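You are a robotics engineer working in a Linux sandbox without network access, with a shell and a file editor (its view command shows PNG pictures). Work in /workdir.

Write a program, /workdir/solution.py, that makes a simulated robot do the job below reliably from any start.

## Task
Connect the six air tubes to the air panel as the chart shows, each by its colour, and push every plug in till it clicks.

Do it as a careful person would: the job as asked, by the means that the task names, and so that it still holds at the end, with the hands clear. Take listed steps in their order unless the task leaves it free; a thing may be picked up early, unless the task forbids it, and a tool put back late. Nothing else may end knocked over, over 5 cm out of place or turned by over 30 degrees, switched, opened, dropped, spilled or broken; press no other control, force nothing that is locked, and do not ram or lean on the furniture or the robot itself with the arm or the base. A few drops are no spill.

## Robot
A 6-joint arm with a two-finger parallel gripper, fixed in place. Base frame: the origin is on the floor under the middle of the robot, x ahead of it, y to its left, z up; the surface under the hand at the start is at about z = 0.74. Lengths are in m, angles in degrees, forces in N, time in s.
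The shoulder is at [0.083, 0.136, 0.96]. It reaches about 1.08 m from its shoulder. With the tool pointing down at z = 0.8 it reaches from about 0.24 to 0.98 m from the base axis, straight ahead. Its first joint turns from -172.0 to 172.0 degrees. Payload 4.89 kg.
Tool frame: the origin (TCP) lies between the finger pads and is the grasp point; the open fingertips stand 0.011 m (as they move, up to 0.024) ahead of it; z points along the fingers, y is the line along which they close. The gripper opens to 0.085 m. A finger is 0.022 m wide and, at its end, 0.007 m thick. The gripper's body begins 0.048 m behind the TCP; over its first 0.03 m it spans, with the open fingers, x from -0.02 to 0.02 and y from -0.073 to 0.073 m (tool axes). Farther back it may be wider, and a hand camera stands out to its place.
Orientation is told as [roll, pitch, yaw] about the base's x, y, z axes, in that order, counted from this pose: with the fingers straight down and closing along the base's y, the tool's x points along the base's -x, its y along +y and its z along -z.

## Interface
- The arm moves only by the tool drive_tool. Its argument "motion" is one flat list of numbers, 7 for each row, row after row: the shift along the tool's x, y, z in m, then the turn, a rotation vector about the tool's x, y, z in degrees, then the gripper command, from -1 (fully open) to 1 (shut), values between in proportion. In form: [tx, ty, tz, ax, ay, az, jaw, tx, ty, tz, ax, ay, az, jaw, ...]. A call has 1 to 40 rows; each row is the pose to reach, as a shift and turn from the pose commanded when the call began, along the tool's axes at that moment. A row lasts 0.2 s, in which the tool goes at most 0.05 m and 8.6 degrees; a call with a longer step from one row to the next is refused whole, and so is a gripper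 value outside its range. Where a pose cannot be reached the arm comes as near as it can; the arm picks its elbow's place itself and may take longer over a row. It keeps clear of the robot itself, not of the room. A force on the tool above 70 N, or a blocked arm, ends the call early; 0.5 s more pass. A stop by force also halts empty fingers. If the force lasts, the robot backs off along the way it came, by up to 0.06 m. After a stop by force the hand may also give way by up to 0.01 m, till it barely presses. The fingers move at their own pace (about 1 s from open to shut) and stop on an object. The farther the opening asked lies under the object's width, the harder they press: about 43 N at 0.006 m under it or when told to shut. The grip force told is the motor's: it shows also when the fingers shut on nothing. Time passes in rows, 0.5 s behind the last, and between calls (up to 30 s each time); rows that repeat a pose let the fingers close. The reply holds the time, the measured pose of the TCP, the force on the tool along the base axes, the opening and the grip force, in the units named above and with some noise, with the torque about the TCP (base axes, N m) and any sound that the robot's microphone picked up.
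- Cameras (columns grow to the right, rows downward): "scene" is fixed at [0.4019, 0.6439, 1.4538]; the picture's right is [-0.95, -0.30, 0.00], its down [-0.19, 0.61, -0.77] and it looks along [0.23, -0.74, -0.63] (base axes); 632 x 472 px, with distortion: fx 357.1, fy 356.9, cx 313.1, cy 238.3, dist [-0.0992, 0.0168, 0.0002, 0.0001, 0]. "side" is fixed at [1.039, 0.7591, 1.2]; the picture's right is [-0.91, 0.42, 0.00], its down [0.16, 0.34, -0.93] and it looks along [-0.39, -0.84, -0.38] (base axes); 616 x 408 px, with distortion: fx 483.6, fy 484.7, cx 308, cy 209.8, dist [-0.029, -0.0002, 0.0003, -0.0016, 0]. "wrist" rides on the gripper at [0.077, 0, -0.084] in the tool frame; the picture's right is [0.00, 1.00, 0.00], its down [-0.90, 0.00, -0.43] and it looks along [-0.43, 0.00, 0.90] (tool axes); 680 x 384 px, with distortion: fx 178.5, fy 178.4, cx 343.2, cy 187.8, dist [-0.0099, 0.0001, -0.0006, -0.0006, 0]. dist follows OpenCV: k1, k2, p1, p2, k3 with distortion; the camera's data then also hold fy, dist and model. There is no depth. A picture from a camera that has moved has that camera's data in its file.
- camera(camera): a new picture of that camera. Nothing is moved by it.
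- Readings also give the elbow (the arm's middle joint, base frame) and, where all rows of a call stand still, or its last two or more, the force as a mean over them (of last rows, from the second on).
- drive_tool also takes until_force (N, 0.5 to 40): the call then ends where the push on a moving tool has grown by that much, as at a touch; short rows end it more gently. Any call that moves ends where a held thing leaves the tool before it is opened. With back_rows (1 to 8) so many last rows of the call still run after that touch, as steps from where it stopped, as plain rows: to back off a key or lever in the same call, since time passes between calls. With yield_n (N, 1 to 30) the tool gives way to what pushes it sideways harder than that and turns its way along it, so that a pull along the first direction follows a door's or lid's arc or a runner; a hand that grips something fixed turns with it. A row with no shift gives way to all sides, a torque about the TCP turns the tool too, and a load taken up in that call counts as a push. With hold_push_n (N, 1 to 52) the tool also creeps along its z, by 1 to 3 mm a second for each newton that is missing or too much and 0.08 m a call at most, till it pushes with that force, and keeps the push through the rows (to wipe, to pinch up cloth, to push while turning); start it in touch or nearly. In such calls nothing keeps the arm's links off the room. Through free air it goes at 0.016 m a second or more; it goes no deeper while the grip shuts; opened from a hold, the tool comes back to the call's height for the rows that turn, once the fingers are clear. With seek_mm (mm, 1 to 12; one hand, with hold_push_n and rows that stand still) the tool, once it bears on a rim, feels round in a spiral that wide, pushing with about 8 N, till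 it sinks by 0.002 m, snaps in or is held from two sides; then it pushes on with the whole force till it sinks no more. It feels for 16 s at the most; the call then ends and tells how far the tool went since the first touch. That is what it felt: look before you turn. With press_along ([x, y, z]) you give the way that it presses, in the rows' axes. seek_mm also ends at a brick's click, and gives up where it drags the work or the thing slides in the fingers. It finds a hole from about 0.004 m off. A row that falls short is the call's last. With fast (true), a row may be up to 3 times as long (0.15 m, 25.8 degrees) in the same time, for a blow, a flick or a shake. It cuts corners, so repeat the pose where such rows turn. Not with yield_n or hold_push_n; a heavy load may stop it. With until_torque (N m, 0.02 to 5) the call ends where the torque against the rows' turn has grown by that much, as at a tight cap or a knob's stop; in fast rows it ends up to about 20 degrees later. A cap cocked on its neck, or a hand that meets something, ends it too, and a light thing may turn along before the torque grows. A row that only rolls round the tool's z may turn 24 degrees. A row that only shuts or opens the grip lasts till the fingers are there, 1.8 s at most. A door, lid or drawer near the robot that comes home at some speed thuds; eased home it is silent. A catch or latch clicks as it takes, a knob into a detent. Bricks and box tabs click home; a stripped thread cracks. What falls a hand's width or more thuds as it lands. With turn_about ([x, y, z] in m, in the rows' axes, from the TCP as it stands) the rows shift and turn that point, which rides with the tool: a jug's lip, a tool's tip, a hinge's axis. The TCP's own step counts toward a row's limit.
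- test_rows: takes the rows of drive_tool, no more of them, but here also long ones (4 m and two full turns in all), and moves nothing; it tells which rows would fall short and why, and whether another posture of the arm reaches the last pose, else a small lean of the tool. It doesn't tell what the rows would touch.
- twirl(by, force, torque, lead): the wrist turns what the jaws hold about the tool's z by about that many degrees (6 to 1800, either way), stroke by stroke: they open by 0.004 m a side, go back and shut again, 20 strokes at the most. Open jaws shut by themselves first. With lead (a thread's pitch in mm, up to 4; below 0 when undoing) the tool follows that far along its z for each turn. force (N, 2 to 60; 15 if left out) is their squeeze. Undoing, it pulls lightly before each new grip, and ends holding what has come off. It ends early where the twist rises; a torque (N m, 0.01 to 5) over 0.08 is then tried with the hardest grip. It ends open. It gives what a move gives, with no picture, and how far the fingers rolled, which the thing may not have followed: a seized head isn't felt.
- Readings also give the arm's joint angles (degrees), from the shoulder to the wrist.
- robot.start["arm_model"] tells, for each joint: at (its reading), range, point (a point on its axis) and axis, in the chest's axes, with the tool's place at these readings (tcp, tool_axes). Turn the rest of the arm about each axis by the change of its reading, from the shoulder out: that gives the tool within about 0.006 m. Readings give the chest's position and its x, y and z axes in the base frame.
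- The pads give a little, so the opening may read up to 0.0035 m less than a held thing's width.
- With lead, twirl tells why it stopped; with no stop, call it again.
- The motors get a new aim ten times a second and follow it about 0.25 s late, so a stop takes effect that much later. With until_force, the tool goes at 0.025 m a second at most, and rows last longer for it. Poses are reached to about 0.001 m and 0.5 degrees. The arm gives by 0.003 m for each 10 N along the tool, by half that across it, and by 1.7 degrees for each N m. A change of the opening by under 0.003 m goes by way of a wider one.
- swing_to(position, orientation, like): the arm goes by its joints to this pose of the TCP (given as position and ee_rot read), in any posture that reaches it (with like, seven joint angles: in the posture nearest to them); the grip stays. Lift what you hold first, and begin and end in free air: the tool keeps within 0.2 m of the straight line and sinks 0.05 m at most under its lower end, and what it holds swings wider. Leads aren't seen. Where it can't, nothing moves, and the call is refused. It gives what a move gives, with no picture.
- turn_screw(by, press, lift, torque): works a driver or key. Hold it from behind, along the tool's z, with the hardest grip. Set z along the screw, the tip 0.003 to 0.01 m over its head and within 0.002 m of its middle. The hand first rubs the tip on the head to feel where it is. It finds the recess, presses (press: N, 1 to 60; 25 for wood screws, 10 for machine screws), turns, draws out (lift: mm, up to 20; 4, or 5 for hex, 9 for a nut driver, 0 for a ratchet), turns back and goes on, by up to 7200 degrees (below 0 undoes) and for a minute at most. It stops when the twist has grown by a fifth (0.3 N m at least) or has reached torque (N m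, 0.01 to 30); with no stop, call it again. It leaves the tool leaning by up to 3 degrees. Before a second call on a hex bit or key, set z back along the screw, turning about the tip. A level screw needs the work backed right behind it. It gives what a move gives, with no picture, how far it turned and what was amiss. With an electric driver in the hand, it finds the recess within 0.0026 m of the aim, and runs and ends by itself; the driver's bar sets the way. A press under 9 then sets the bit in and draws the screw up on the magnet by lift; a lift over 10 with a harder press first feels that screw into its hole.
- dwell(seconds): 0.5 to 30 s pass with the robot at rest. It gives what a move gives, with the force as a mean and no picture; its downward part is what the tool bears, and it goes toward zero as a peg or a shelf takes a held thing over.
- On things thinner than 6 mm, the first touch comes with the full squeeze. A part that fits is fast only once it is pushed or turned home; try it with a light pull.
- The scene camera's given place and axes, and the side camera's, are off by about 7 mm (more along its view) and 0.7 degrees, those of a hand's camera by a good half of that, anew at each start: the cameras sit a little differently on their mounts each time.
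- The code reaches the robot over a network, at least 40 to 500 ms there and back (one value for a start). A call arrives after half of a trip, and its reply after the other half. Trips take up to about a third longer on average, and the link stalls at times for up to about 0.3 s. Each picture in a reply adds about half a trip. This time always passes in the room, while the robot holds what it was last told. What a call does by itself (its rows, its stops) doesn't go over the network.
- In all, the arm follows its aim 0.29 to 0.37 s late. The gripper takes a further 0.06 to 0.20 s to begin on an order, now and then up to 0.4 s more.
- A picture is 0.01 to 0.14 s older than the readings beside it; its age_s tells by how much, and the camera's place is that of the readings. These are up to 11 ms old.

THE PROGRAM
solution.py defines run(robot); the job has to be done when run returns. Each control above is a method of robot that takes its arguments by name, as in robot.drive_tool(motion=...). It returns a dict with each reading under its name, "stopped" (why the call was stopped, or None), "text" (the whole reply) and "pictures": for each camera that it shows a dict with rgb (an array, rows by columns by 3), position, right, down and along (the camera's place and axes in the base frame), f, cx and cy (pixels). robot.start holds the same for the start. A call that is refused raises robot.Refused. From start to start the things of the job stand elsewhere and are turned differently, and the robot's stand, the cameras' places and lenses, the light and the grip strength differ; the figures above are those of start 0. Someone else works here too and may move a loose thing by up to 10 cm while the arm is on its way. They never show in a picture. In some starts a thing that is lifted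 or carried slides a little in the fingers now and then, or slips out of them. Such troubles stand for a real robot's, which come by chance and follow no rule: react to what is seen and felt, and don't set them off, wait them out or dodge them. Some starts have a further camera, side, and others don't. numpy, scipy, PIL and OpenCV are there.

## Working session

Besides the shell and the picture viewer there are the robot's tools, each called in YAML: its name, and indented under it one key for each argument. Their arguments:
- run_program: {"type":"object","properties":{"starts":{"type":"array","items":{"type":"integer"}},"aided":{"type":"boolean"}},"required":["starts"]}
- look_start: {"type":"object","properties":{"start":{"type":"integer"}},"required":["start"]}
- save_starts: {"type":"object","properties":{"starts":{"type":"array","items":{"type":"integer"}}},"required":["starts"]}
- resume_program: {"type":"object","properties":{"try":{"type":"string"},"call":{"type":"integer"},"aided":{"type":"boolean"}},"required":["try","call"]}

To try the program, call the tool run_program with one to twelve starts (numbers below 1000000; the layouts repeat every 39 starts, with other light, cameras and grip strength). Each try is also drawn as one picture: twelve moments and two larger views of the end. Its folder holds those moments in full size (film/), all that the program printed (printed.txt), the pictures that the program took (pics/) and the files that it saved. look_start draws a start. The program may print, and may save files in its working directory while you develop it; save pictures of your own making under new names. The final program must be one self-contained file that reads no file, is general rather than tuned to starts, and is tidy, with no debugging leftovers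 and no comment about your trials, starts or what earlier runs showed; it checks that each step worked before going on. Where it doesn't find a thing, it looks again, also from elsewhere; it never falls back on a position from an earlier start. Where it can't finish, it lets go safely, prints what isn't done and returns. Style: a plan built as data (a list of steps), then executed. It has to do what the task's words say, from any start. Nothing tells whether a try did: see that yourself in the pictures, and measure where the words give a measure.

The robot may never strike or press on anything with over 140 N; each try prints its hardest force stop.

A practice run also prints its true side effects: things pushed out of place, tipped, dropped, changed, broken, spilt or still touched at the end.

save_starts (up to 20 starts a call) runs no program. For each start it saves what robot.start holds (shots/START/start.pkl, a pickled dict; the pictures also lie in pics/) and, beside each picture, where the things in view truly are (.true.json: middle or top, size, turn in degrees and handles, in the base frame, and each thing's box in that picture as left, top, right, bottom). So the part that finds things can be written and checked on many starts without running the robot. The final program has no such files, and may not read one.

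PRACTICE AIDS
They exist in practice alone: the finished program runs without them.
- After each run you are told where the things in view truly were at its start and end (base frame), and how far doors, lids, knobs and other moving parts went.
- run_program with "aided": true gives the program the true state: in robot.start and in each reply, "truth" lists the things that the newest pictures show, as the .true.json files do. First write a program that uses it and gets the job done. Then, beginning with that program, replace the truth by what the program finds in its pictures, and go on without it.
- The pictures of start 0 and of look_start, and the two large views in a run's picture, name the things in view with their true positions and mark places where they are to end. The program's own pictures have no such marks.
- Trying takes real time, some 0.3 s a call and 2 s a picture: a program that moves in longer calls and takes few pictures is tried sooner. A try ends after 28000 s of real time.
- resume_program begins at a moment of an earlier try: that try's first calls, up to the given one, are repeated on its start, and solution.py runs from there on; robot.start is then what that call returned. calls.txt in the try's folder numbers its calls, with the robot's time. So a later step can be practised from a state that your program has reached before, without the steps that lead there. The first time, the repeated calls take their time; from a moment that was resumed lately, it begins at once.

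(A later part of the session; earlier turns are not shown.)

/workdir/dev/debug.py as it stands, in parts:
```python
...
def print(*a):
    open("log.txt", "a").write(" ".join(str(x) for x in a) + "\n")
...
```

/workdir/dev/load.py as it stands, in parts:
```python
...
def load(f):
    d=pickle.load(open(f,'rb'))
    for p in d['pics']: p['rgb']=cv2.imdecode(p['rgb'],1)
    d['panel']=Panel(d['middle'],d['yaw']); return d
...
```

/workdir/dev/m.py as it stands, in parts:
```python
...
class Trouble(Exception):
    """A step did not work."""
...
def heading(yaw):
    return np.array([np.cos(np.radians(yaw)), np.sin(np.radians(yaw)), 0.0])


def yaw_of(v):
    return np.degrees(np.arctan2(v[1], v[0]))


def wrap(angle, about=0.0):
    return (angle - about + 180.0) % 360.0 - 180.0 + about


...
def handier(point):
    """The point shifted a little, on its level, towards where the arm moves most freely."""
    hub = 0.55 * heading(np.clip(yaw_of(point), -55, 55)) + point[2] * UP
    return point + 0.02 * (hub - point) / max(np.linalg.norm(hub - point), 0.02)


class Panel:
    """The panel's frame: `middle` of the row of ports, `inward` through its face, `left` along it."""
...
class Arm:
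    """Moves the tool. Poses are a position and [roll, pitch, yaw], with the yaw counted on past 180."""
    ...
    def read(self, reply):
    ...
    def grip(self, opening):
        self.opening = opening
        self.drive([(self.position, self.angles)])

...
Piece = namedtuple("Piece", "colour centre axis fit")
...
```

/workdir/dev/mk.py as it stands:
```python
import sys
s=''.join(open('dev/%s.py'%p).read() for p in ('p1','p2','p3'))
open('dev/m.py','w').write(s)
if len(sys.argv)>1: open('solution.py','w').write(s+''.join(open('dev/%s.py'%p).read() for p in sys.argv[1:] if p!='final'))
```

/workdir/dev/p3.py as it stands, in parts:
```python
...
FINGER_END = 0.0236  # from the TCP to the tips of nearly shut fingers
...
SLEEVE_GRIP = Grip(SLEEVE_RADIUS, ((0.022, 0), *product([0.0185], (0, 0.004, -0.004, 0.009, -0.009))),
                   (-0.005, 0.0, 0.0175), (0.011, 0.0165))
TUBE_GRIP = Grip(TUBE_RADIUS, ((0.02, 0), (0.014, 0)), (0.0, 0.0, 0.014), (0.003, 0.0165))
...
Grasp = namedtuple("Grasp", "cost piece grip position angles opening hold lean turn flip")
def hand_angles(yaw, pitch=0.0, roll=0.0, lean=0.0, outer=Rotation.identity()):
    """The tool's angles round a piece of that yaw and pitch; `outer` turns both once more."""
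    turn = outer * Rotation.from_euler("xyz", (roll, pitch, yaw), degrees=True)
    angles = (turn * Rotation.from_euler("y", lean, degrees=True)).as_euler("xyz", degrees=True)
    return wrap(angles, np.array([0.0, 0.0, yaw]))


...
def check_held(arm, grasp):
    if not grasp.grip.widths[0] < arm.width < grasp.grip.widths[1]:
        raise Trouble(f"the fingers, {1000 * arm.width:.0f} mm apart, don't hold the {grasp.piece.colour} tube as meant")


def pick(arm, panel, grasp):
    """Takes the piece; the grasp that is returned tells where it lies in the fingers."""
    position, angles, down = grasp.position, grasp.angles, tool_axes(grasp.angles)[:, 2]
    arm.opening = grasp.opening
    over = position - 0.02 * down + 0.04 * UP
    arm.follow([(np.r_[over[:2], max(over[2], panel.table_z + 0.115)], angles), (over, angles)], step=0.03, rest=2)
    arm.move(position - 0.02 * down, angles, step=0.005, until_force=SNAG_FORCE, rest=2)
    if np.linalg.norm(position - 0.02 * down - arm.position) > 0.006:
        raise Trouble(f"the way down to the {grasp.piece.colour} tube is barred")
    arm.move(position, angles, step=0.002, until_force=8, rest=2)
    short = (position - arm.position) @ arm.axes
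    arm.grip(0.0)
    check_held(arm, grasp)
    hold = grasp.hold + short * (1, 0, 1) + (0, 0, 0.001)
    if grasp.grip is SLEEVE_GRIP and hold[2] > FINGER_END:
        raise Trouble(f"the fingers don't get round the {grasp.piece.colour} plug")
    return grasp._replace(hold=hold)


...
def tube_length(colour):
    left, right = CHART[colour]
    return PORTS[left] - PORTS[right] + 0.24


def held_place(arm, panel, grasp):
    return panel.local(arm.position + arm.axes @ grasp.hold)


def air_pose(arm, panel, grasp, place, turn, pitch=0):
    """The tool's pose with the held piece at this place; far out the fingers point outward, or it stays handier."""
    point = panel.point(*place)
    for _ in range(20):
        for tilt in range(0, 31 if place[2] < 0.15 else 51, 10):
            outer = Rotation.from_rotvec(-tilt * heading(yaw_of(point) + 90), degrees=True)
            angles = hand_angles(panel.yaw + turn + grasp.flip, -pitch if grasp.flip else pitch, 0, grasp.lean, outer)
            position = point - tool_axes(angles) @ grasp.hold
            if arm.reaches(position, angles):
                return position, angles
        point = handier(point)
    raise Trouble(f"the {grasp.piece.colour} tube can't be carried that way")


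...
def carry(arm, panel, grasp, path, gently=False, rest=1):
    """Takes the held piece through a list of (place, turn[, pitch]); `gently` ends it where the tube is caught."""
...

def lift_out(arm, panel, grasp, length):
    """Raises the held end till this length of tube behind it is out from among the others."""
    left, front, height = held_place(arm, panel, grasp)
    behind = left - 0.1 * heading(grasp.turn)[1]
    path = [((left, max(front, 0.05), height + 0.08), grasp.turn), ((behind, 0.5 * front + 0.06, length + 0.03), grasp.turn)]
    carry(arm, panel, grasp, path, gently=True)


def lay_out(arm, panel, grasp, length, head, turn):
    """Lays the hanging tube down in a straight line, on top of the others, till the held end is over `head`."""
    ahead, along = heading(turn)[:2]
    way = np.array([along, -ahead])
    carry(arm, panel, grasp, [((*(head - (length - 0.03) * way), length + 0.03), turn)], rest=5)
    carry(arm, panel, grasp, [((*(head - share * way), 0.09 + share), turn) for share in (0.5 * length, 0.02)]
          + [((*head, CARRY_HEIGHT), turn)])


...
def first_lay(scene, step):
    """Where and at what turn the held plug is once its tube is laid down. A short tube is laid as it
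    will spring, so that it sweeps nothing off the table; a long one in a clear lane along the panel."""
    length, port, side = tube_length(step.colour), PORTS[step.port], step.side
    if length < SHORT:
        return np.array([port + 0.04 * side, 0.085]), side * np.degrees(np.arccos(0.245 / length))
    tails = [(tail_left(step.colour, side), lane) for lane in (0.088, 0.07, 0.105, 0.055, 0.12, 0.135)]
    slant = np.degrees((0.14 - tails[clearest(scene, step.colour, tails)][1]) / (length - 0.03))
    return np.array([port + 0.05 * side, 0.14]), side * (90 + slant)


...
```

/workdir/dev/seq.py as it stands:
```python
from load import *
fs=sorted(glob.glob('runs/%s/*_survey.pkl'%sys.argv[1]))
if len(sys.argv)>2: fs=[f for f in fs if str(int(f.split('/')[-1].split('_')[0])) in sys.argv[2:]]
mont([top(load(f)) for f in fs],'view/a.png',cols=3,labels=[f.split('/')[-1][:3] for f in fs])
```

run_program:
  starts: [169,161,183,156,160,165,171,177]

```text
start 169: the program ran to its end; ended at 1350 s after 774 calls; force stops 0; side effects: air blue a on the floor; air blue b on the floor; picture: runs/019_start169/film.png
truly, at the start (base frame, m): black air tube middle [0.788, 0.0, 0.743]; black plug middle [0.958, 0.142, 0.747], turned -46.0 degrees; black plug middle [0.617, -0.141, 0.747], turned 131.0 degrees; blue air tube middle [0.724, -0.145, 0.749]; blue plug middle [0.888, -0.016, 0.748], turned -77.0 degrees; blue plug middle [0.613, -0.328, 0.747], turned 157.0 degrees; white air tube middle [0.745, -0.278, 0.744]; white plug middle [0.868, -0.157, 0.747], turned 139.0 degrees; white plug middle [0.622, -0.4, 0.747], turned -57.0 degrees; red air tube middle [0.852, -0.1, 0.744]; red plug middle [0.961, 0.01, 0.747], turned 138.0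 degrees; red plug middle [0.742, -0.209, 0.747], turned -46.0 degrees; green air tube middle [0.764, -0.043, 0.75]; green plug middle [0.948, 0.055, 0.747], turned -50.0 degrees; green plug middle [0.566, -0.042, 0.723], turned 85.0 degrees; yellow air tube middle [0.622, -0.179, 0.745]
truly, at the end (base frame, m): black air tube middle [0.901, 0.004, 0.761]; black plug middle [1.046, 0.0, 0.776], turned 46.0 degrees; black plug middle [0.896, -0.15, 0.776], turned -120.0 degrees; blue air tube middle [0.607, -0.115, 0.004]; blue plug middle [0.636, -0.33, 0.007], turned 9.0 degrees; blue plug middle [0.581, 0.101, 0.007], turned -174.0 degrees; white air tube middle [0.853, -0.07, 0.763]; white plug middle [0.953, -0.093, 0.776], turned 49.0 degrees; white plug middle [0.871, -0.175, 0.776], turned 39.0 degrees; red air tube middle [0.683, -0.248, 0.764]; red plug middle [0.716, -0.331, 0.776], turned -136.0 degrees; red plug middle [0.773, -0.273, 0.776], turned -131.0 degrees; green air tube middle [0.679, -0.218, 0.764]; green plug middle [0.822, -0.224, 0.776], turned -134.0 degrees; green plug middle [0.677, -0.369, 0.776], turned -135.0 degrees; yellow air tube middle [0.633, -0.255, 0.772]
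Not done: blue to PRESS DOWN, blue to VALVE B. rounds 23 1348 s

start 161: the program ran to its end; ended at 1279 s after 594 calls; force stops 0; side effects: none; picture: runs/019_start161/film.png
truly, at the start (base frame, m): black air tube middle [0.585, 0.121, 0.743]; black plug middle [0.753, 0.266, 0.747], turned -54.0 degrees; black plug middle [0.418, -0.024, 0.747], turned 132.0 degrees; blue air tube middle [0.594, -0.141, 0.78]; blue plug middle [0.807, -0.125, 0.805], turned 88.0 degrees; blue plug middle [0.39, -0.202, 0.748], turned -71.0 degrees; white air tube middle [0.726, -0.13, 0.795]; white plug middle [0.885, -0.138, 0.759], turned -34.0 degrees; white plug middle [0.567, -0.108, 0.752], turned 38.0 degrees; red air tube middle [0.707, -0.01, 0.744]; red plug middle [0.803, 0.112, 0.747], turned -55.0 degrees; red plug middle [0.615, -0.134, 0.747], turned -37.0 degrees; green air tube middle [0.732, 0.133, 0.743]; green plug middle [0.907, 0.262, 0.747], turned 128.0 degrees; green plug middle [0.546, 0.021, 0.747], turned -63.0 degrees; yellow air tube middle [0.507, -0.067, 0.746]
truly, at the end (base frame, m): black air tube middle [0.752, 0.141, 0.779]; black plug middle [0.905, 0.141, 0.776], turned -142.0 degrees; black plug middle [0.754, -0.009, 0.776], turned -132.0 degrees; blue air tube middle [0.722, 0.096, 0.784]; blue plug middle [0.705, -0.058, 0.776], turned 44.0 degrees; blue plug middle [0.849, 0.088, 0.776], turned 45.0 degrees; white air tube middle [0.704, 0.069, 0.774]; white plug middle [0.811, 0.048, 0.776], turned -132.0 degrees; white plug middle [0.73, -0.034, 0.776], turned -134.0 degrees; red air tube middle [0.542, -0.108, 0.759]; red plug middle [0.574, -0.189, 0.776], turned -140.0 degrees; red plug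 middle [0.631, -0.132, 0.776], turned 49.0 degrees; green air tube middle [0.537, -0.077, 0.766]; green plug middle [0.536, -0.228, 0.776], turned -134.0 degrees; green plug middle [0.68, -0.083, 0.776], turned -131.0 degrees; yellow air tube middle [0.493, -0.112, 0.772]
All twelve plugs clicked in. rounds 13 1383 s

start 183: the program ran to its end; ended at 1355 s after 574 calls; force stops 0; side effects: none; picture: runs/019_start183/film.png
truly, at the start (base frame, m): black air tube middle [0.796, 0.002, 0.743]; black plug middle [0.973, 0.135, 0.747], turned -59.0 degrees; black plug middle [0.62, -0.132, 0.747], turned 128.0 degrees; blue air tube middle [0.741, -0.177, 0.743]; blue plug middle [0.886, -0.014, 0.747], turned -42.0 degrees; blue plug middle [0.599, -0.342, 0.747], turned -42.0 degrees; white air tube middle [0.771, -0.223, 0.744]; white plug middle [0.894, -0.102, 0.747], turned 136.0 degrees; white plug middle [0.648, -0.343, 0.747], turned -47.0 degrees; red air tube middle [0.943, -0.082, 0.744]; red plug middle [1.051, 0.029, 0.747], turned 138.0 degrees; red plug middle [0.834, -0.192, 0.747], turned -46.0 degrees; green air tube middle [0.901, -0.03, 0.743]; green plug middle [1.041, 0.136, 0.747], turned -43.0 degrees; green plug middle [0.772, -0.206, 0.747], turned 147.0 degrees; yellow air tube middle [0.587, -0.226, 0.743]
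truly, at the end (base frame, m): black air tube middle [0.899, 0.003, 0.767]; black plug middle [0.896, -0.15, 0.776], turned -140.0 degrees; black plug middle [1.046, 0.0, 0.776], turned -136.0 degrees; blue air tube middle [0.841, -0.055, 0.771]; blue plug middle [0.847, -0.2, 0.777], turned -153.0 degrees; blue plug middle [0.991, -0.055, 0.776], turned -128.0 degrees; white air tube middle [0.853, -0.07, 0.761]; white plug middle [0.953, -0.093, 0.776], turned 41.0 degrees; white plug middle [0.871, -0.175, 0.777], turned 35.0 degrees; red air tube middle [0.682, -0.247, 0.771]; red plug middle [0.773, -0.273, 0.776], turned 24.0 degrees; red plug middle [0.715, -0.33, 0.776], turned 45.0 degrees; green air tube middle [0.68, -0.219, 0.759]; green plug middle [0.677, -0.369, 0.776], turned 44.0 degrees; green plug middle [0.821, -0.224, 0.776], turned 39.0 degrees; yellow air tube middle [0.628, -0.26, 0.766]
All twelve plugs clicked in. rounds 13 1345 s

start 156: the program ran to its end; ended at 1344 s after 609 calls; force stops 0; side effects: none; picture: runs/019_start156/film.png
truly, at the start (base frame, m): black air tube middle [0.683, 0.093, 0.743]; black plug middle [0.844, 0.246, 0.747], turned -52.0 degrees; black plug middle [0.523, -0.059, 0.747], turned 135.0 degrees; blue air tube middle [0.724, -0.092, 0.744]; blue plug middle [0.904, 0.029, 0.747], turned -53.0 degrees; blue plug middle [0.532, -0.193, 0.747], turned 121.0 degrees; white air tube middle [0.661, -0.251, 0.776]; white plug middle [0.83, -0.246, 0.805], turned 87.0 degrees; white plug middle [0.496, -0.286, 0.748], turned -76.0 degrees; red air tube middle [0.766, -0.07, 0.748]; red plug middle [0.851, 0.06, 0.747], turned 147.0 degrees; red plug middle [0.691, -0.206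, 0.747], turned -29.0 degrees; green air tube middle [0.799, 0.04, 0.743]; green plug middle [0.951, 0.195, 0.747], turned -46.0 degrees; green plug middle [0.647, -0.116, 0.747], turned -48.0 degrees; yellow air tube middle [0.639, -0.048, 0.743]
truly, at the end (base frame, m): black air tube middle [0.828, 0.075, 0.775]; black plug middle [0.976, 0.07, 0.776], turned 51.0 degrees; black plug middle [0.825, -0.079, 0.776], turned -128.0 degrees; blue air tube middle [0.771, 0.015, 0.762]; blue plug middle [0.776, -0.129, 0.776], turned -122.0 degrees; blue plug middle [0.921, 0.016, 0.776], turned 38.0 degrees; white air tube middle [0.778, -0.001, 0.77]; white plug middle [0.882, -0.023, 0.776], turned 44.0 degrees; white plug middle [0.8, -0.105, 0.776], turned 47.0 degrees; red air tube middle [0.616, -0.171, 0.775]; red plug middle [0.645, -0.26, 0.776], turned 46.0 degrees; red plug middle [0.702, -0.202, 0.776], turned 42.0 degrees; green air tube middle [0.607, -0.148, 0.767]; green plug middle [0.751, -0.154, 0.776], turned -151.0 degrees; green plug middle [0.606, -0.299, 0.776], turned -131.0 degrees; yellow air tube middle [0.557, -0.19, 0.76]
All twelve plugs clicked in. rounds 14 1376 s

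start 160: the program ran to its end; ended at 1657 s after 840 calls; force stops 0; side effects: none; picture: runs/019_start160/film.png
truly, at the start (base frame, m): black air tube middle [0.515, -0.143, 0.743]; black plug middle [0.669, 0.016, 0.747], turned -50.0 degrees; black plug middle [0.361, -0.302, 0.747], turned 137.0 degrees; blue air tube middle [0.562, -0.249, 0.743]; blue plug middle [0.716, -0.095, 0.747], turned -46.0 degrees; blue plug middle [0.409, -0.403, 0.747], turned -47.0 degrees; white air tube middle [0.629, -0.312, 0.751]; white plug middle [0.752, -0.191, 0.747], turned 128.0 degrees; white plug middle [0.506, -0.433, 0.747], turned -46.0 degrees; red air tube middle [0.687, -0.175, 0.744]; red plug middle [0.789, -0.059, 0.747], turned 141.0 degrees; red plug middle [0.584, -0.292, 0.747], turned -43.0 degrees; green air tube middle [0.742, -0.19, 0.754]; green plug middle [0.877, -0.022, 0.747], turned 139.0 degrees; green plug middle [0.631, -0.366, 0.802], turned -18.0 degrees; yellow air tube middle [0.585, -0.128, 0.743]
truly, at the end (base frame, m): black air tube middle [0.756, -0.067, 0.774]; black plug middle [0.754, -0.22, 0.776], turned 46.0 degrees; black plug middle [0.905, -0.07, 0.776], turned 58.0 degrees; blue air tube middle [0.7, -0.125, 0.773]; blue plug middle [0.705, -0.27, 0.777], turned 55.0 degrees; blue plug middle [0.85, -0.126, 0.776], turned 29.0 degrees; white air tube middle [0.714, -0.136, 0.772]; white plug middle [0.811, -0.164, 0.776], turned 45.0 degrees; white plug middle [0.73, -0.245, 0.776], turned 45.0 degrees; red air tube middle [0.541, -0.318, 0.771]; red plug middle [0.631, -0.344, 0.776], turned 35.0 degrees; red plug middle [0.574, -0.401, 0.776], turned 46.0 degrees; green air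 tube middle [0.524, -0.305, 0.769]; green plug middle [0.68, -0.296, 0.776], turned 47.0 degrees; green plug middle [0.535, -0.44, 0.776], turned 46.0 degrees; yellow air tube middle [0.493, -0.325, 0.767]
All twelve plugs clicked in. rounds 21 1643 s

start 165: the program ran to its end; ended at 1407 s after 690 calls; force stops 1, the hardest at 70 N; side effects: none; picture: runs/019_start165/film.png
truly, at the start (base frame, m): black air tube middle [0.666, 0.133, 0.743]; black plug middle [0.836, 0.274, 0.747], turned -56.0 degrees; black plug middle [0.495, -0.008, 0.747], turned 131.0 degrees; blue air tube middle [0.664, -0.043, 0.748]; blue plug middle [0.824, 0.105, 0.747], turned -47.0 degrees; blue plug middle [0.496, -0.181, 0.747], turned 130.0 degrees; white air tube middle [0.598, -0.166, 0.744]; white plug middle [0.748, -0.081, 0.747], turned 123.0 degrees; white plug middle [0.45, -0.254, 0.747], turned 125.0 degrees; red air tube middle [0.781, 0.006, 0.744]; red plug middle [0.898, 0.109, 0.747], turned 129.0 degrees; red plug middle [0.673, -0.104, 0.747], turned -42.0 degrees; green air tube middle [0.702, -0.006, 0.752]; green plug middle [0.791, 0.191, 0.747], turned 152.0 degrees; green plug middle [0.643, -0.208, 0.795], turned 72.0 degrees; yellow air tube middle [0.517, -0.085, 0.743]
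truly, at the end (base frame, m): black air tube middle [0.793, 0.108, 0.762]; black plug middle [0.79, -0.044, 0.776], turned -88.0 degrees; black plug middle [0.94, 0.106, 0.776], turned 41.0 degrees; blue air tube middle [0.735, 0.05, 0.766]; blue plug middle [0.74, -0.093, 0.777], turned 52.0 degrees; blue plug middle [0.885, 0.051, 0.776], turned 9.0 degrees; white air tube middle [0.746, 0.037, 0.762]; white plug middle [0.847, 0.013, 0.776], turned 36.0 degrees; white plug middle [0.765, -0.069, 0.776], turned 67.0 degrees; red air tube middle [0.58, -0.135, 0.775]; red plug middle [0.61, -0.224, 0.776], turned 47.0 degrees; red plug middle [0.666, -0.167, 0.776], turned 44.0 degrees; green air tube middle [0.573, -0.112, 0.765]; green plug middle [0.571, -0.263, 0.776], turned 40.0 degrees; green plug middle [0.716, -0.118, 0.776], turned 46.0 degrees; yellow air tube middle [0.523, -0.153, 0.768]
All twelve plugs clicked in. rounds 16 1502 s

start 171: the program ran to its end; ended at 1181 s after 593 calls; force stops 0; side effects: none; picture: runs/019_start171/film.png
truly, at the start (base frame, m): black air tube middle [0.569, 0.048, 0.743]; black plug middle [0.736, 0.192, 0.747], turned -49.0 degrees; black plug middle [0.403, -0.099, 0.747], turned 131.0 degrees; blue air tube middle [0.683, -0.095, 0.748]; blue plug middle [0.821, 0.071, 0.747], turned 142.0 degrees; blue plug middle [0.516, -0.229, 0.747], turned -59.0 degrees; white air tube middle [0.639, -0.158, 0.764]; white plug middle [0.79, -0.087, 0.799], turned 114.0 degrees; white plug middle [0.503, -0.258, 0.748], turned -52.0 degrees; red air tube middle [0.703, 0.059, 0.747]; red plug middle [0.856, 0.037, 0.747], turned -94.0 degrees; red plug middle [0.55, 0.087, 0.747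], turned 111.0 degrees; green air tube middle [0.638, -0.015, 0.743]; green plug middle [0.806, 0.123, 0.747], turned -54.0 degrees; green plug middle [0.472, -0.156, 0.747], turned -53.0 degrees; yellow air tube middle [0.533, -0.065, 0.743]
truly, at the end (base frame, m): black air tube middle [0.758, 0.075, 0.767]; black plug middle [0.904, 0.071, 0.776], turned 41.0 degrees; black plug middle [0.755, -0.079, 0.776], turned 48.0 degrees; blue air tube middle [0.7, 0.015, 0.769]; blue plug middle [0.85, 0.016, 0.776], turned -173.0 degrees; blue plug middle [0.705, -0.129, 0.776], turned -132.0 degrees; white air tube middle [0.71, 0.002, 0.764]; white plug middle [0.811, -0.022, 0.776], turned 44.0 degrees; white plug middle [0.729, -0.103, 0.776], turned 45.0 degrees; red air tube middle [0.542, -0.175, 0.777]; red plug middle [0.631, -0.203, 0.776], turned -136.0 degrees; red plug middle [0.574, -0.259, 0.776], turned -136.0 degrees; green air tube middle [0.537, -0.148, 0.767]; green plug middle [0.536, -0.298, 0.776], turned 56.0 degrees; green plug middle [0.68, -0.154, 0.776], turned 34.0 degrees; yellow air tube middle [0.487, -0.19, 0.763]
All twelve plugs clicked in. rounds 13 1311 s

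start 177: the program ran to its end; ended at 1305 s after 652 calls; force stops 0; side effects: none; picture: runs/019_start177/film.png
truly, at the start (base frame, m): black air tube middle [0.684, 0.063, 0.743]; black plug middle [0.855, 0.203, 0.747], turned -56.0 degrees; black plug middle [0.513, -0.077, 0.747], turned 130.0 degrees; blue air tube middle [0.617, -0.132, 0.754]; blue plug middle [0.808, -0.032, 0.751], turned 112.0 degrees; blue plug middle [0.453, -0.271, 0.747], turned -44.0 degrees; white air tube middle [0.594, -0.265, 0.744]; white plug middle [0.72, -0.148, 0.747], turned 137.0 degrees; white plug middle [0.468, -0.383, 0.747], turned -54.0 degrees; red air tube middle [0.741, -0.075, 0.744]; red plug middle [0.861, 0.022, 0.747], turned 129.0 degrees; red plug middle [0.621, -0.174, 0.747], turned -50.0 degrees; green air tube middle [0.749, -0.009, 0.743]; green plug middle [0.93, 0.112, 0.747], turned -66.0 degrees; green plug middle [0.568, -0.131, 0.747], turned 127.0 degrees; yellow air tube middle [0.662, -0.101, 0.751]
truly, at the end (base frame, m): black air tube middle [0.792, 0.038, 0.769]; black plug middle [0.79, -0.115, 0.776], turned 49.0 degrees; black plug middle [0.94, 0.035, 0.776], turned -106.0 degrees; blue air tube middle [0.736, -0.018, 0.773]; blue plug middle [0.741, -0.164, 0.776], turned 57.0 degrees; blue plug middle [0.885, -0.02, 0.776], turned -133.0 degrees; white air tube middle [0.746, -0.033, 0.767]; white plug middle [0.847, -0.058, 0.776], turned 48.0 degrees; white plug middle [0.765, -0.14, 0.776], turned 46.0 degrees; red air tube middle [0.577, -0.213, 0.761]; red plug middle [0.61, -0.295, 0.776], turned 172.0 degrees; red plug middle [0.667, -0.238, 0.776], turned 50.0 degrees; green air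 tube middle [0.572, -0.183, 0.767]; green plug middle [0.716, -0.189, 0.776], turned 106.0 degrees; green plug middle [0.571, -0.334, 0.776], turned -133.0 degrees; yellow air tube middle [0.527, -0.22, 0.773]
All twelve plugs clicked in. rounds 15 1353 s
```

```bash
cd /workdir && head -30 runs/019_start169/log.txt | cut -c1-200; echo ....; grep -n -B3 -A6 '!' runs/019_start165/log.txt | cut -c1-200 | head -60; python3 dev/seq.py 019_start169 1 3 5 7 9 11
```

```text
01 green VALVE C call 37 next ['black', 'white', 'blue', 'yellow', 'red'] 
   pick plug [-68.1 318.2 -16.6] fit 1.00 turn 208 pitch 24.6 cost 2.3 rp [28.  24.6] open 18.5 [-1.   0.  17.5]
VALVE C: the green tube can't be carried that way
   set down [-68.  317.7  18.3]
03 green VALVE C call 73 next ['white', 'black', 'yellow', 'blue', 'red'] 
   pick plug [267.  119.    6.5] fit 1.03 turn 86 pitch -1.8 cost 0.3 rp [0. 0.] open 22.0 [-5.   0.  17.5]
     ! call 87 ['lay_out', 'carry']  | heard thud, thud, thud F [-0.6 -0.4  0.1] [-384.2   88.8  490.8]
   push True [ 0.5 12.8  0.5] roll -0 w 13.8
05 green FLAP BACK call 118 next ['black', 'blue', 'white', 'red', 'yellow'] 
   pick plug [-314.9  267.7    6.3] fit 1.05 turn -109 pitch 0.0 cost 0.6 rp [0. 0.] open 18.5 [-1.   0.  17.5]
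   push True [ 0.4 12.3 -1.6] roll -0 w 13.5
07 black REGULATOR OUT call 158 next ['white', 'red', 'yellow', 'blue'] 
   pick plug [336.7 172.7   5.9] fit 1.03 turn 86 pitch -1.4 cost 0.2 rp [0. 0.] open 22.0 [-5.   0.  17.5]
   push True [ 0.9 12.2 -0. ] roll 24 w 13.7
09 black VALVE P call 202 next ['blue', 'white', 'red', 'yellow'] 
   pick plug [-58.5 143.1  10. ] fit 0.82 turn -86 pitch 3.9 cost 3.0 rp [-18.    3.9] open 18.5 [-5.   0.  19.1]
   push True [ 0.5 12.1  0.5] roll -0 w 14.2
11 white VALVE A call 242 next ['red', 'yellow', 'blue'] 
   pick plug [-280.5   26.8    7.2] fit 0.87 turn -89 pitch -3.9 cost 3.8 rp [14.  -3.9] open 18.5 [-1.   0.  21.2]
   push True [ 0.5 12.   1.5] roll -1 w 13.7
13 white PRESS UP call 285 next ['blue', 'red', 'yellow'] 
   pick plug [151.4 326.9 -13.9] fit 1.11 turn 156 pitch 17.7 cost 0.0 rp [ 0.  17.7] open 22.0 [-5.   0.  17.5]
   push True [ 0.2 13.8  1.7] roll -1 w 13.6
15 red FLAP FOLD call 325 next ['yellow', 'blue'] 
   pick plug [244.5  78.1   7.3] fit 1.03 turn 90 pitch -1.1 cost 0.6 rp [0. 0.] open 18.5 [-1.   0.  17.5]
   push True [ 0.5 12.6 -0.5] roll -0 w 13.5
17 red VALVE E call 368 next ['blue', 'yellow'] 
   pick plug [-103.8  305.7   -1.8] fit 1.00 turn 162 pitch 7.8 cost 2.7 rp [  0.  -14.2] open 22.0 [-5.   0.  17.5]
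   push False [ 0.3 16.5  3. ] roll 0 w 14.1
   regrip
....
9-   push True [ 0.3 13.3  1. ] roll 0 w 13.8
10-07 green VALVE C call 164 next ['black', 'blue', 'red', 'yellow'] 
11-   pick plug [114.2 175.8   6.7] fit 1.00 turn 66 pitch 1.7 cost 10.7 rp [0. 0.] open 26.5 [ 4.   0.  17.5]
12:     ! call 175 ['pick', 'pick'] stopped in row 10: the force on the tool changed by as much as was asked; t | heard None F [1.1 0.8 1.6] [117.9 174.1  32.9]
13:     ! call 176 ['pick', 'grip'] stopped in row 1: the force on the tool passed its limit at 70 N (the readi | heard None F [-1.4  0.   2.3] [118.2 173.9  36.7]
14-VALVE C: the fingers, 0 mm apart, don't hold the green tube as meant
15-09 green VALVE C call 199 next ['black', 'blue', 'red', 'yellow'] 
16-   pick TUBE [ 50.9 188.4   7.6] fit 1.00 turn 87 pitch -5.4 cost 14.1 rp [10.  -5.4] open 20.0 [ 0.   0.  20.2]
17-   hold [-0.1  0.  21.4] width 5.3
18-   set down [109.5 107.4   3.9]
19-10 green VALVE C call 228 next ['black', 'blue', 'red', 'yellow'] 
--
37-   push True [ 0.1 12.9  0.1] roll -0 w 14.0
38-20 blue PRESS DOWN call 445 next ['yellow'] 
39-   pick plug [-155.5   95.8    7.1] fit 0.99 turn -84 pitch -3.9 cost 0.8 rp [ 0.  -3.9] open 18.5 [-9.   0.  17.9]
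40:     ! call 458 ['lift_out', 'carry'] stopped in row 8: the force on the tool changed by as much as was asked; th | heard None F [ 1.4 -0.6 -4.3] [-143.4   95.9  111.6]
41-PRESS DOWN: the blue tube is caught
42-   set down [-126.1   94.9    7.3]
43-22 yellow EJECTOR AIR call 483 next ['blue'] 
44-   pick plug [-371.7  155.4    6.9] fit 1.00 turn -85 pitch -1.2 cost 0.0 rp [0. 0.] open 22.0 [-5.   0.  17.5]
45-   push True [ 0.2 12.3  0.3] roll -0 w 14.1
46-24 yellow VALVE D call 527 next ['blue'] 
--
48-   push True [ 0.  12.4 -0.4] roll -0 w 13.7
49-26 blue PRESS DOWN call 567 next [] 
50-   pick plug [-125.3   94.3    6.5] fit 0.98 turn -84 pitch -1.0 cost 0.0 rp [0. 0.] open 22.0 [-5.   0.  17.5]
51:     ! call 580 ['lift_out', 'carry'] stopped in row 9: the force on the tool changed by as much as was asked; th | heard None F [-0.5 -0.5 -2.8] [-114.7   95.5  126.5]
52-PRESS DOWN: the blue tube is caught
53-   set down [-125.5   69.7    7.4]
54-28 blue PRESS DOWN call 605 next [] 
55-   pick plug [-126.    69.3    7.3] fit 0.96 turn -83 pitch 1.6 cost 0.0 rp [0. 0.] open 22.0 [-5.   0.  17.5]
56-   push True [ 0.2 12.9  0.9] roll -0 w 13.9
57-30 blue VALVE B call 649 next [] 
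```

View /workdir/view/a.png

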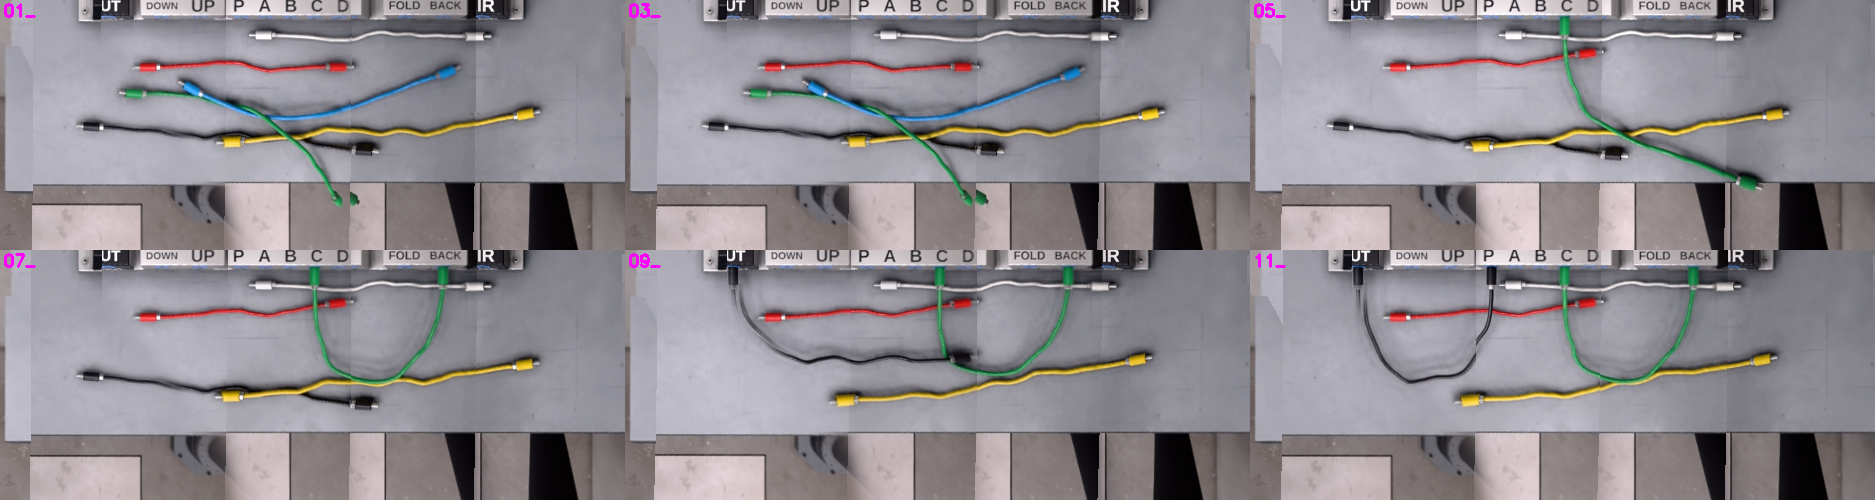

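```bash
cd /workdir && cat > dev/odd.py <<'E'
import sys,glob
# prints only the rounds in which something other than a plain pick + push happened
for d in sorted(glob.glob('runs/%s_start*'%sys.argv[1])):
    if len(sys.argv)>2 and d.split('start')[1] not in sys.argv[2:]: continue
    L=open(d+'/log.txt').read().splitlines(); R=[]
    for l in L:
        if l[:2].isdigit() or not R: R.append([l])
        else: R[-1].append(l)
    print('==',d,len(R),'rounds; regrips',sum('regrip' in l for l in L),'|',' '.join(r[0].split()[1][:3] for r in R))
    for r in R:
        b=[l for l in r[1:] if not l.startswith(('   pick plug','   push True','   hold','All tw'))]
        if [l for l in b if not l.startswith(('   regrip','   push False'))] or len(b)>2 or 'doubted' in r[0]:
            print(r[0].split(' next')[0], 'doubted'*('doubted' in r[0]))
            for l in r[1:]: print(l.replace('the force on the tool changed by as much as was asked','force').replace('stopped in row','row')[:150])
E
python3 dev/odd.py 019 156 160 161 171 177 183; grep -A12 '^01' runs/019_start165/log.txt | head -8 | cut -c1-150
```

```text
== runs/019_start156 14 rounds; regrips 2 | whi whi red red blu blu bla bla bla yel yel gre gre gre
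15 black VALVE P call 336 
   pick TUBE [-33.3  82.9  34.2] fit 1.00 turn -73 pitch -5.5 cost 11.0 rp [ 0.  -5.5] open 20.0 [ 0.  0. 14.]
   hold [-0.2  0.  15.2] width 4.6
     ! call 342 ['set_down'] row 10: force; t | heard None F [-0.5  0.8  2. ] [ 59.8 113.9  35.6]
   set down [ 59.6 113.9  20.5]
24 green FLAP BACK call 539 
   pick TUBE [-230.2  254.2    6.6] fit 1.00 turn -117 pitch 6.5 cost 11.4 rp [0.  6.5] open 20.0 [ 0.   0.  18.6]
   hold [-0.   0.  19.7] width 4.7
     ! call 545 ['set_down'] row 11: force; t | heard None F [ 0.3 -1.3  2.2] [-281.5  122.6   30.3]
   set down [-281.6  122.5   10.6]
== runs/019_start160 21 rounds; regrips 2 | bla bla bla bla bla bla bla gre gre whi yel yel whi red red whi whi blu blu blu blu
03 black VALVE P call 84 
VALVE P: other tubes crowd the black plug
05 black VALVE P call 115 
   pick TUBE [ 9.  96.3  5.3] fit 1.00 turn -69 pitch -3.6 cost 13.5 rp [ 0.  -3.6] open 20.0 [ 0.   0.  19.3]
   hold [-0.3  0.  21.2] width 5.4
     ! call 121 ['set_down'] row 12: force; t | heard None F [ 0.3 -0.8  0.1] [  5.8 164.7  26.2]
   set down [  5.5 164.8   5. ]
06 black VALVE P call 144 
VALVE P: other tubes crowd the black plug
08 black VALVE P call 175 
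   pick TUBE [199.9 170.7   8.1] fit 1.00 turn -106 pitch 7.3 cost 17.9 rp [0.  7.3] open 20.0 [ 0.   0.  17.2]
   hold [ 0.1  0.  18.4] width 4.7
     ! call 181 ['set_down'] row 10: force; t | heard None F [-1.2 -0.1  0.1] [186.  122.2  33.9]
   set down [186.1 122.2  15.5]
09 black VALVE P call 204 
VALVE P: the black plug isn't there to be taken
17 white VALVE A call 365 
VALVE A: other tubes crowd the white plug
23 white VALVE A call 483 
   pick TUBE [-185.3   38.9    6.7] fit 1.00 turn -96 pitch -3.7 cost 17.8 rp [10.  -3.7] open 14.0 [ 0.   0.  20.2]
   hold [-0.5  0.  21.4] width 4.6
   set down [ 27.3 217.6   4.1]
32 blue PRESS DOWN call 687 
   pick plug [146.5 126.    6.5] fit 0.86 turn 89 pitch -2.6 cost 6.2 rp [14.  0.] open 18.5 [-5.   0.  20.7]
     ! call 700 ['lift_out', 'carry'] row 6: force; th | heard None F [ 1.3 -2.1 -1.8] [142.9 123.9  87.8]
PRESS DOWN: the blue tube is caught
     ! call 701 ['put_back', 'carry'] row 2: force; th | heard None F [ 3.3 -4.4 -4. ] [146.2 124.5  96. ]
   set down [149.7 126.9   7.6]
34 blue PRESS DOWN call 725 
   pick TUBE [-247.   142.8    4.8] fit 1.00 turn -90 pitch -6.1 cost 13.1 rp [ 0.  -6.1] open 14.0 [ 0.   0.  20.3]
   hold [-0.3  0.  21.7] width 4.9
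     ! call 730 ['lift_out', 'carry'] row 11: force; t | heard None F [ 2.1 -1.9 -3.2] [-229.7  138.   160.7]
PRESS DOWN: the blue tube is caught
   set down [-246.7  116.2    3.8]
== runs/019_start161 13 rounds; regrips 3 | whi whi blu blu red bla bla gre gre yel yel red red
09 red FLAP FOLD call 210 
   pick plug [203.9  61.8   7.2] fit 0.87 turn 95 pitch -0.3 cost 0.7 rp [0. 0.] open 18.5 [-9.   0.  17.5]
     ! call 223 ['lift_out', 'carry'] row 5: force; th | heard None F [-3.6  4.  -1.7] [195.8  62.3  80.1]
FLAP FOLD: the red tube is caught
     ! call 225 ['set_down'] row 13: force; t | heard None F [-0.9  0.2  1.6] [254.7  67.2  45.8]
   set down [262.7  67.8  27.5]
== runs/019_start171 13 rounds; regrips 2 | red red whi whi bla bla blu blu yel yel gre gre gre
01 red FLAP FOLD call 39 
   pick plug [ 61.8 270.4   7.8] fit 1.02 turn -126 pitch 0.2 cost 4.2 rp [0.  0.2] open 26.5 [-1.   0.  17.5]
     ! call 52 ['lift_out', 'carry']  | heard thud F [-0.8  1.3 -0.6] [142.2 193.9 368.6]
   push False [-0.  18.   3.5] roll 0 w 13.6
   regrip
   push True [ 1.1 14.8 -0.1] roll 1 w 13.4
21 green FLAP BACK call 470 
   pick plug [265.5 119.9   6. ] fit 1.00 turn 80 pitch -1.7 cost 2.9 rp [10.  0.] open 18.5 [-9.   0.  19.7]
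     ! call 483 ['lift_out', 'carry'] row 10: force; t | heard None F [ 0.2 -1.3 -2.2] [246.  121.3 146.5]
FLAP BACK: the green tube is caught
   set down [327.5 121.5  10.3]
== runs/019_start177 15 rounds; regrips 2 | whi whi bla bla bla bla bla red red blu blu gre gre yel yel
07 black VALVE P call 166 
VALVE P: other tubes crowd the black plug
09 black VALVE P call 197 
   pick plug [-47.2  70.9   9. ] fit 0.94 turn -64 pitch 8.6 cost 14.9 rp [-10.    8.6] open 18.5 [ 4.   0.  19.8]
     ! call 208 ['pick', 'pick'] row 12: force; t | heard None F [-0.1  0.5  0.6] [-52.1  63.3  33.7]
VALVE P: the fingers, 0 mm apart, don't hold the black tube as meant
11 black VALVE P call 232 
   pick TUBE [-0.4 94.5 13.2] fit 1.00 turn -67 pitch 10.6 cost 14.1 rp [14.  10.6] open 20.0 [ 0.   0.  16.4]
   hold [-0.3  0.  20.5] width 5.4
   set down [ -3.6 166.    4.8]
== runs/019_start183 13 rounds; regrips 1 | red red whi whi gre gre bla bla bla blu blu yel yel
15 black VALVE P call 336 
   pick TUBE [12.  99.4 24. ] fit 1.00 turn -74 pitch -0.7 cost 11.9 rp [ 0.  -0.7] open 20.0 [ 0.  0. 14.]
   hold [-0.7  0.  14.9] width 4.9
     ! call 342 ['set_down'] row 11: force; t | heard None F [-0.9 -0.1  3. ] [ 97.5 126.8  29.7]
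   set down [ 96.8 126.5  14.8]
01 white VALVE A call 37 next ['green', 'black', 'blue', 'yellow', 'red'] 
   pick plug [-299.1  100.4    6.6] fit 0.98 turn -102 pitch -2.9 cost 0.0 rp [0. 0.] open 22.0 [-5.   0.  17.5]
   push True [ 0.2 13.2  0.6] roll -0 w 14.2
03 white PRESS UP call 80 next ['black', 'blue', 'red', 'green', 'yellow'] 
   pick plug [126.7 332.7 -29.2] fit 1.14 turn 162 pitch 35.6 cost 0.0 rp [ 0.  35.6] open 22.0 [-5.   0.  17.5]
   push True [ 0.2 12.7  0.3] roll -0 w 13.9
05 green FLAP BACK call 120 next ['black', 'blue', 'red', 'yellow'] 
   pick plug [251.2 176.9   5.8] fit 1.02 turn 111 pitch -1.1 cost 0.3 rp [0. 0.] open 22.0 [-5.   0.  17.5]
```

```bash
cd /workdir && python3 - <<'E'
p=open('dev/p3.py').read()
def rep(a,b):
    global p
    assert p.count(a)==1,(p.count(a),a)
    p=p.replace(a,b)
rep('''    short = (position - arm.position) @ arm.axes
    arm.grip(0.0)
    check_held(arm, grasp)
    hold = grasp.hold + short * (1, 0, 1) + (0, 0, 0.001)
    if grasp.grip is SLEEVE_GRIP and hold[2] > FINGER_END:
        raise Trouble(f"the fingers don't get round the {grasp.piece.colour} plug")
    return''','''    hold = grasp.hold + (position - arm.position) @ arm.axes * (1, 0, 1) + (0, 0, 0.001)
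    if hold[2] > FINGER_END + 0.002 * (grasp.grip is TUBE_GRIP):
        raise Trouble(f"the fingers don't get round the {grasp.piece.colour} tube")
    arm.grip(0.0)
    check_held(arm, grasp)
    return''')
rep('''    """The tool's pose with the held piece at this place; far out the fingers point outward, or it stays handier."""
    point = panel.point(*place)
    for _ in range(20):
        for tilt in range(0, 31 if place[2] < 0.15 else 51, 10):
            outer = Rotation.from_rotvec(-tilt * heading(yaw_of(point) + 90), degrees=True)
            angles = hand_angles(panel.yaw + turn + grasp.flip, -pitch if grasp.flip else pitch, 0, grasp.lean, outer)
''','''    """The tool's pose with the held piece at this place. Where the arm can't take it, the wrist turns
    less far, the fingers point outward, or the piece stays nearer."""
    point, yaw = panel.point(*place), turn + grasp.flip
    yaws = [yaw] + [np.sign(yaw) * limit for limit in (190, 175, 160, 145) if limit < abs(yaw)]
    for _ in range(20):
        for tilt, yaw in product(range(0, 31 if place[2] < 0.15 else 51, 10), yaws):
            outer = Rotation.from_rotvec(-tilt * heading(yaw_of(point) + 90), degrees=True)
            angles = hand_angles(panel.yaw + yaw, -pitch if grasp.flip else pitch, 0, grasp.lean, outer)
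''')
a=p.index("def lift_out("); b=p.index("def lay_out(")
p=p[:a]+'''def lift_out(arm, panel, grasp, length):
    """Draws this length of tube out from among the others: first lengthwise, then ever more steeply up."""
    left, front, height = held_place(arm, panel, grasp)
    ahead, along = heading(grasp.turn)[:2]
    path = []
    for onward, rise, pitch in ((0.045, 0.045, -12), (0.11, 0.1, -30), (0.13, 0.2, -40)):
        place = np.clip((left + onward * along, front - onward * ahead), (-0.46, 0.05), (0.42, max(front, 0.2)))
        path.append(((*place, max(height, 0.0) + rise), grasp.turn, pitch))
    path.append(((left - 0.1 * along, 0.5 * front + 0.06, length + 0.03), grasp.turn))
    carry(arm, panel, grasp, [point for point in path if point[0][2] <= length + 0.03], gently=True)


'''+p[b:]
rep("for lane in (0.088, 0.07, 0.105, 0.055, 0.12, 0.135)]","for lane in (0.088, 0.105, 0.07, 0.12, 0.14, 0.16, 0.18, 0.2)]")
open('dev/p3.py','w').write(p)
E
cat > dev/expC.py <<'E'


def run(robot):
    import pickle
    start, colour, turn, slide = 161, "red", 95, -0.009
    d = pickle.load(open("/workdir/runs/019_start%d/01_survey.pkl" % start, "rb"))
    robot.start.setdefault("arm_model", pickle.load(open("/workdir/shots/%d/start.pkl" % (start % 39), "rb"))["arm_model"])
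    panel, arm = Panel(d["middle"], d["yaw"]), Arm(robot)
    arm.opening = 0.0
    arm.angles[2] = wrap(arm.angles[2], panel.yaw + turn)
    grasp = Grasp(0, Piece(colour, None, None, 1), SLEEVE_GRIP, None, None, 0.02, np.array([slide, 0, 0.018]), 0, turn, 0)
    drive, k = arm.drive, [0]
    def slow(poses, **o):
        for i in range(0, len(poses), 4):
            ok = drive(poses[i:i + 4], **o)
            print(np.round(held_place(arm, panel, grasp), 3), np.round(arm.force, 1), arm.sounds[-1], np.round(arm.angles))
            r = robot.camera(camera="scene")
            cv2.imwrite("s%d.png" % k[0], r["pictures"]["scene"]["rgb"][..., ::-1]); k[0] += 1
            if not ok:
                return False
        return True
    arm.drive = slow
    try:
        lift_out(arm, panel, grasp, tube_length(colour))
    except Trouble as t:
        print(t)
E
python3 dev/mk.py expC; sed -n '221,225p' runs/019_start161/calls.txt | cut -c1-150; sed -n '456,460p' runs/019_start165/calls.txt | cut -c1-150
```

```text
221 457.8 s drive_tool
222 459.2 s drive_tool
223 462.6 s drive_tool
224 466.5 s drive_tool
225 469.6 s drive_tool
456 941.5 s drive_tool
457 942.8 s drive_tool
458 947.4 s drive_tool
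459 949.8 s drive_tool
460 953.5 s drive_tool
```

resume_program:
  try: "019_start161"
  call: 222

```text
start 161: the program ran to its end; ended at 462 s after 2 calls; force stops 0; side effects: air red a is still touched; air blue tube is still touched; picture: runs/020_start161/film.png
truly, at the start (base frame, m): black air tube middle [0.585, 0.121, 0.743]; black plug middle [0.753, 0.266, 0.747], turned -54.0 degrees; black plug middle [0.418, -0.024, 0.747], turned 132.0 degrees; blue air tube middle [0.594, -0.141, 0.78]; blue plug middle [0.807, -0.125, 0.805], turned 88.0 degrees; blue plug middle [0.39, -0.202, 0.748], turned -71.0 degrees; white air tube middle [0.726, -0.13, 0.795]; white plug middle [0.885, -0.138, 0.759], turned -34.0 degrees; white plug middle [0.567, -0.108, 0.752], turned 38.0 degrees; red air tube middle [0.707, -0.01, 0.744]; red plug middle [0.803, 0.112, 0.747], turned -55.0 degrees; red plug middle [0.615, -0.134, 0.747], turned -37.0 degrees; green air tube middle [0.732, 0.133, 0.743]; green plug middle [0.907, 0.262, 0.747], turned 128.0 degrees; green plug middle [0.546, 0.021, 0.747], turned -63.0 degrees; yellow air tube middle [0.507, -0.067, 0.746]
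truly, at the end (base frame, m): black air tube middle [0.585, 0.121, 0.743]; black plug middle [0.753, 0.266, 0.747], turned -54.0 degrees; black plug middle [0.418, -0.024, 0.747], turned 132.0 degrees; blue air tube middle [0.707, 0.092, 0.781]; blue plug middle [0.705, -0.058, 0.776], turned 46.0 degrees; blue plug middle [0.851, 0.088, 0.778], turned 32.0 degrees; white air tube middle [0.704, 0.068, 0.778]; white plug middle [0.811, 0.048, 0.776], turned -130.0 degrees; white plug middle [0.73, -0.034, 0.776], turned -135.0 degrees; red air tube middle [0.719, 0.006, 0.749]; red plug middle [0.816, 0.127, 0.766], turned 42.0 degrees; red plug middle [0.625, -0.116, 0.747], turned 143.0 degrees; green air tube middle [0.732, 0.133, 0.744]; green plug middle [0.907, 0.262, 0.747], turned 130.0 degrees; green plug middle [0.546, 0.021, 0.747], turned -63.0 degrees; yellow air tube middle [0.506, -0.066, 0.745]
[0.224 0.063 0.025] [-1.6 -1.6 -0.7]  [ 0. -6. 50.]
the red tube is caught
```

```bash
cd /workdir && python3 dev/seq.py 019_start161 9 11 && grep -A7 '^09' runs/019_start161/log.txt | cut -c1-160
```

```text
09 red FLAP FOLD call 210 next ['black', 'green', 'yellow'] 
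   pick plug [203.9  61.8   7.2] fit 0.87 turn 95 pitch -0.3 cost 0.7 rp [0. 0.] open 18.5 [-9.   0.  17.5]
     ! call 223 ['lift_out', 'carry'] stopped in row 5: the force on the tool changed by as much as was asked; th | heard None F [-3.6  4.  -1.7] [195.8  62.3  
FLAP FOLD: the red tube is caught
     ! call 225 ['set_down'] stopped in row 13: the force on the tool changed by as much as was asked; t | heard None F [-0.9  0.2  1.6] [254.7  67.2  45.8]
   set down [262.7  67.8  27.5]
11 black REGULATOR OUT call 248 next ['green', 'yellow', 'red'] 
   pick plug [277.3 205.9   6. ] fit 1.00 turn 86 pitch -2.2 cost 0.0 rp [0. 0.] open 22.0 [-5.   0.  17.5]
```

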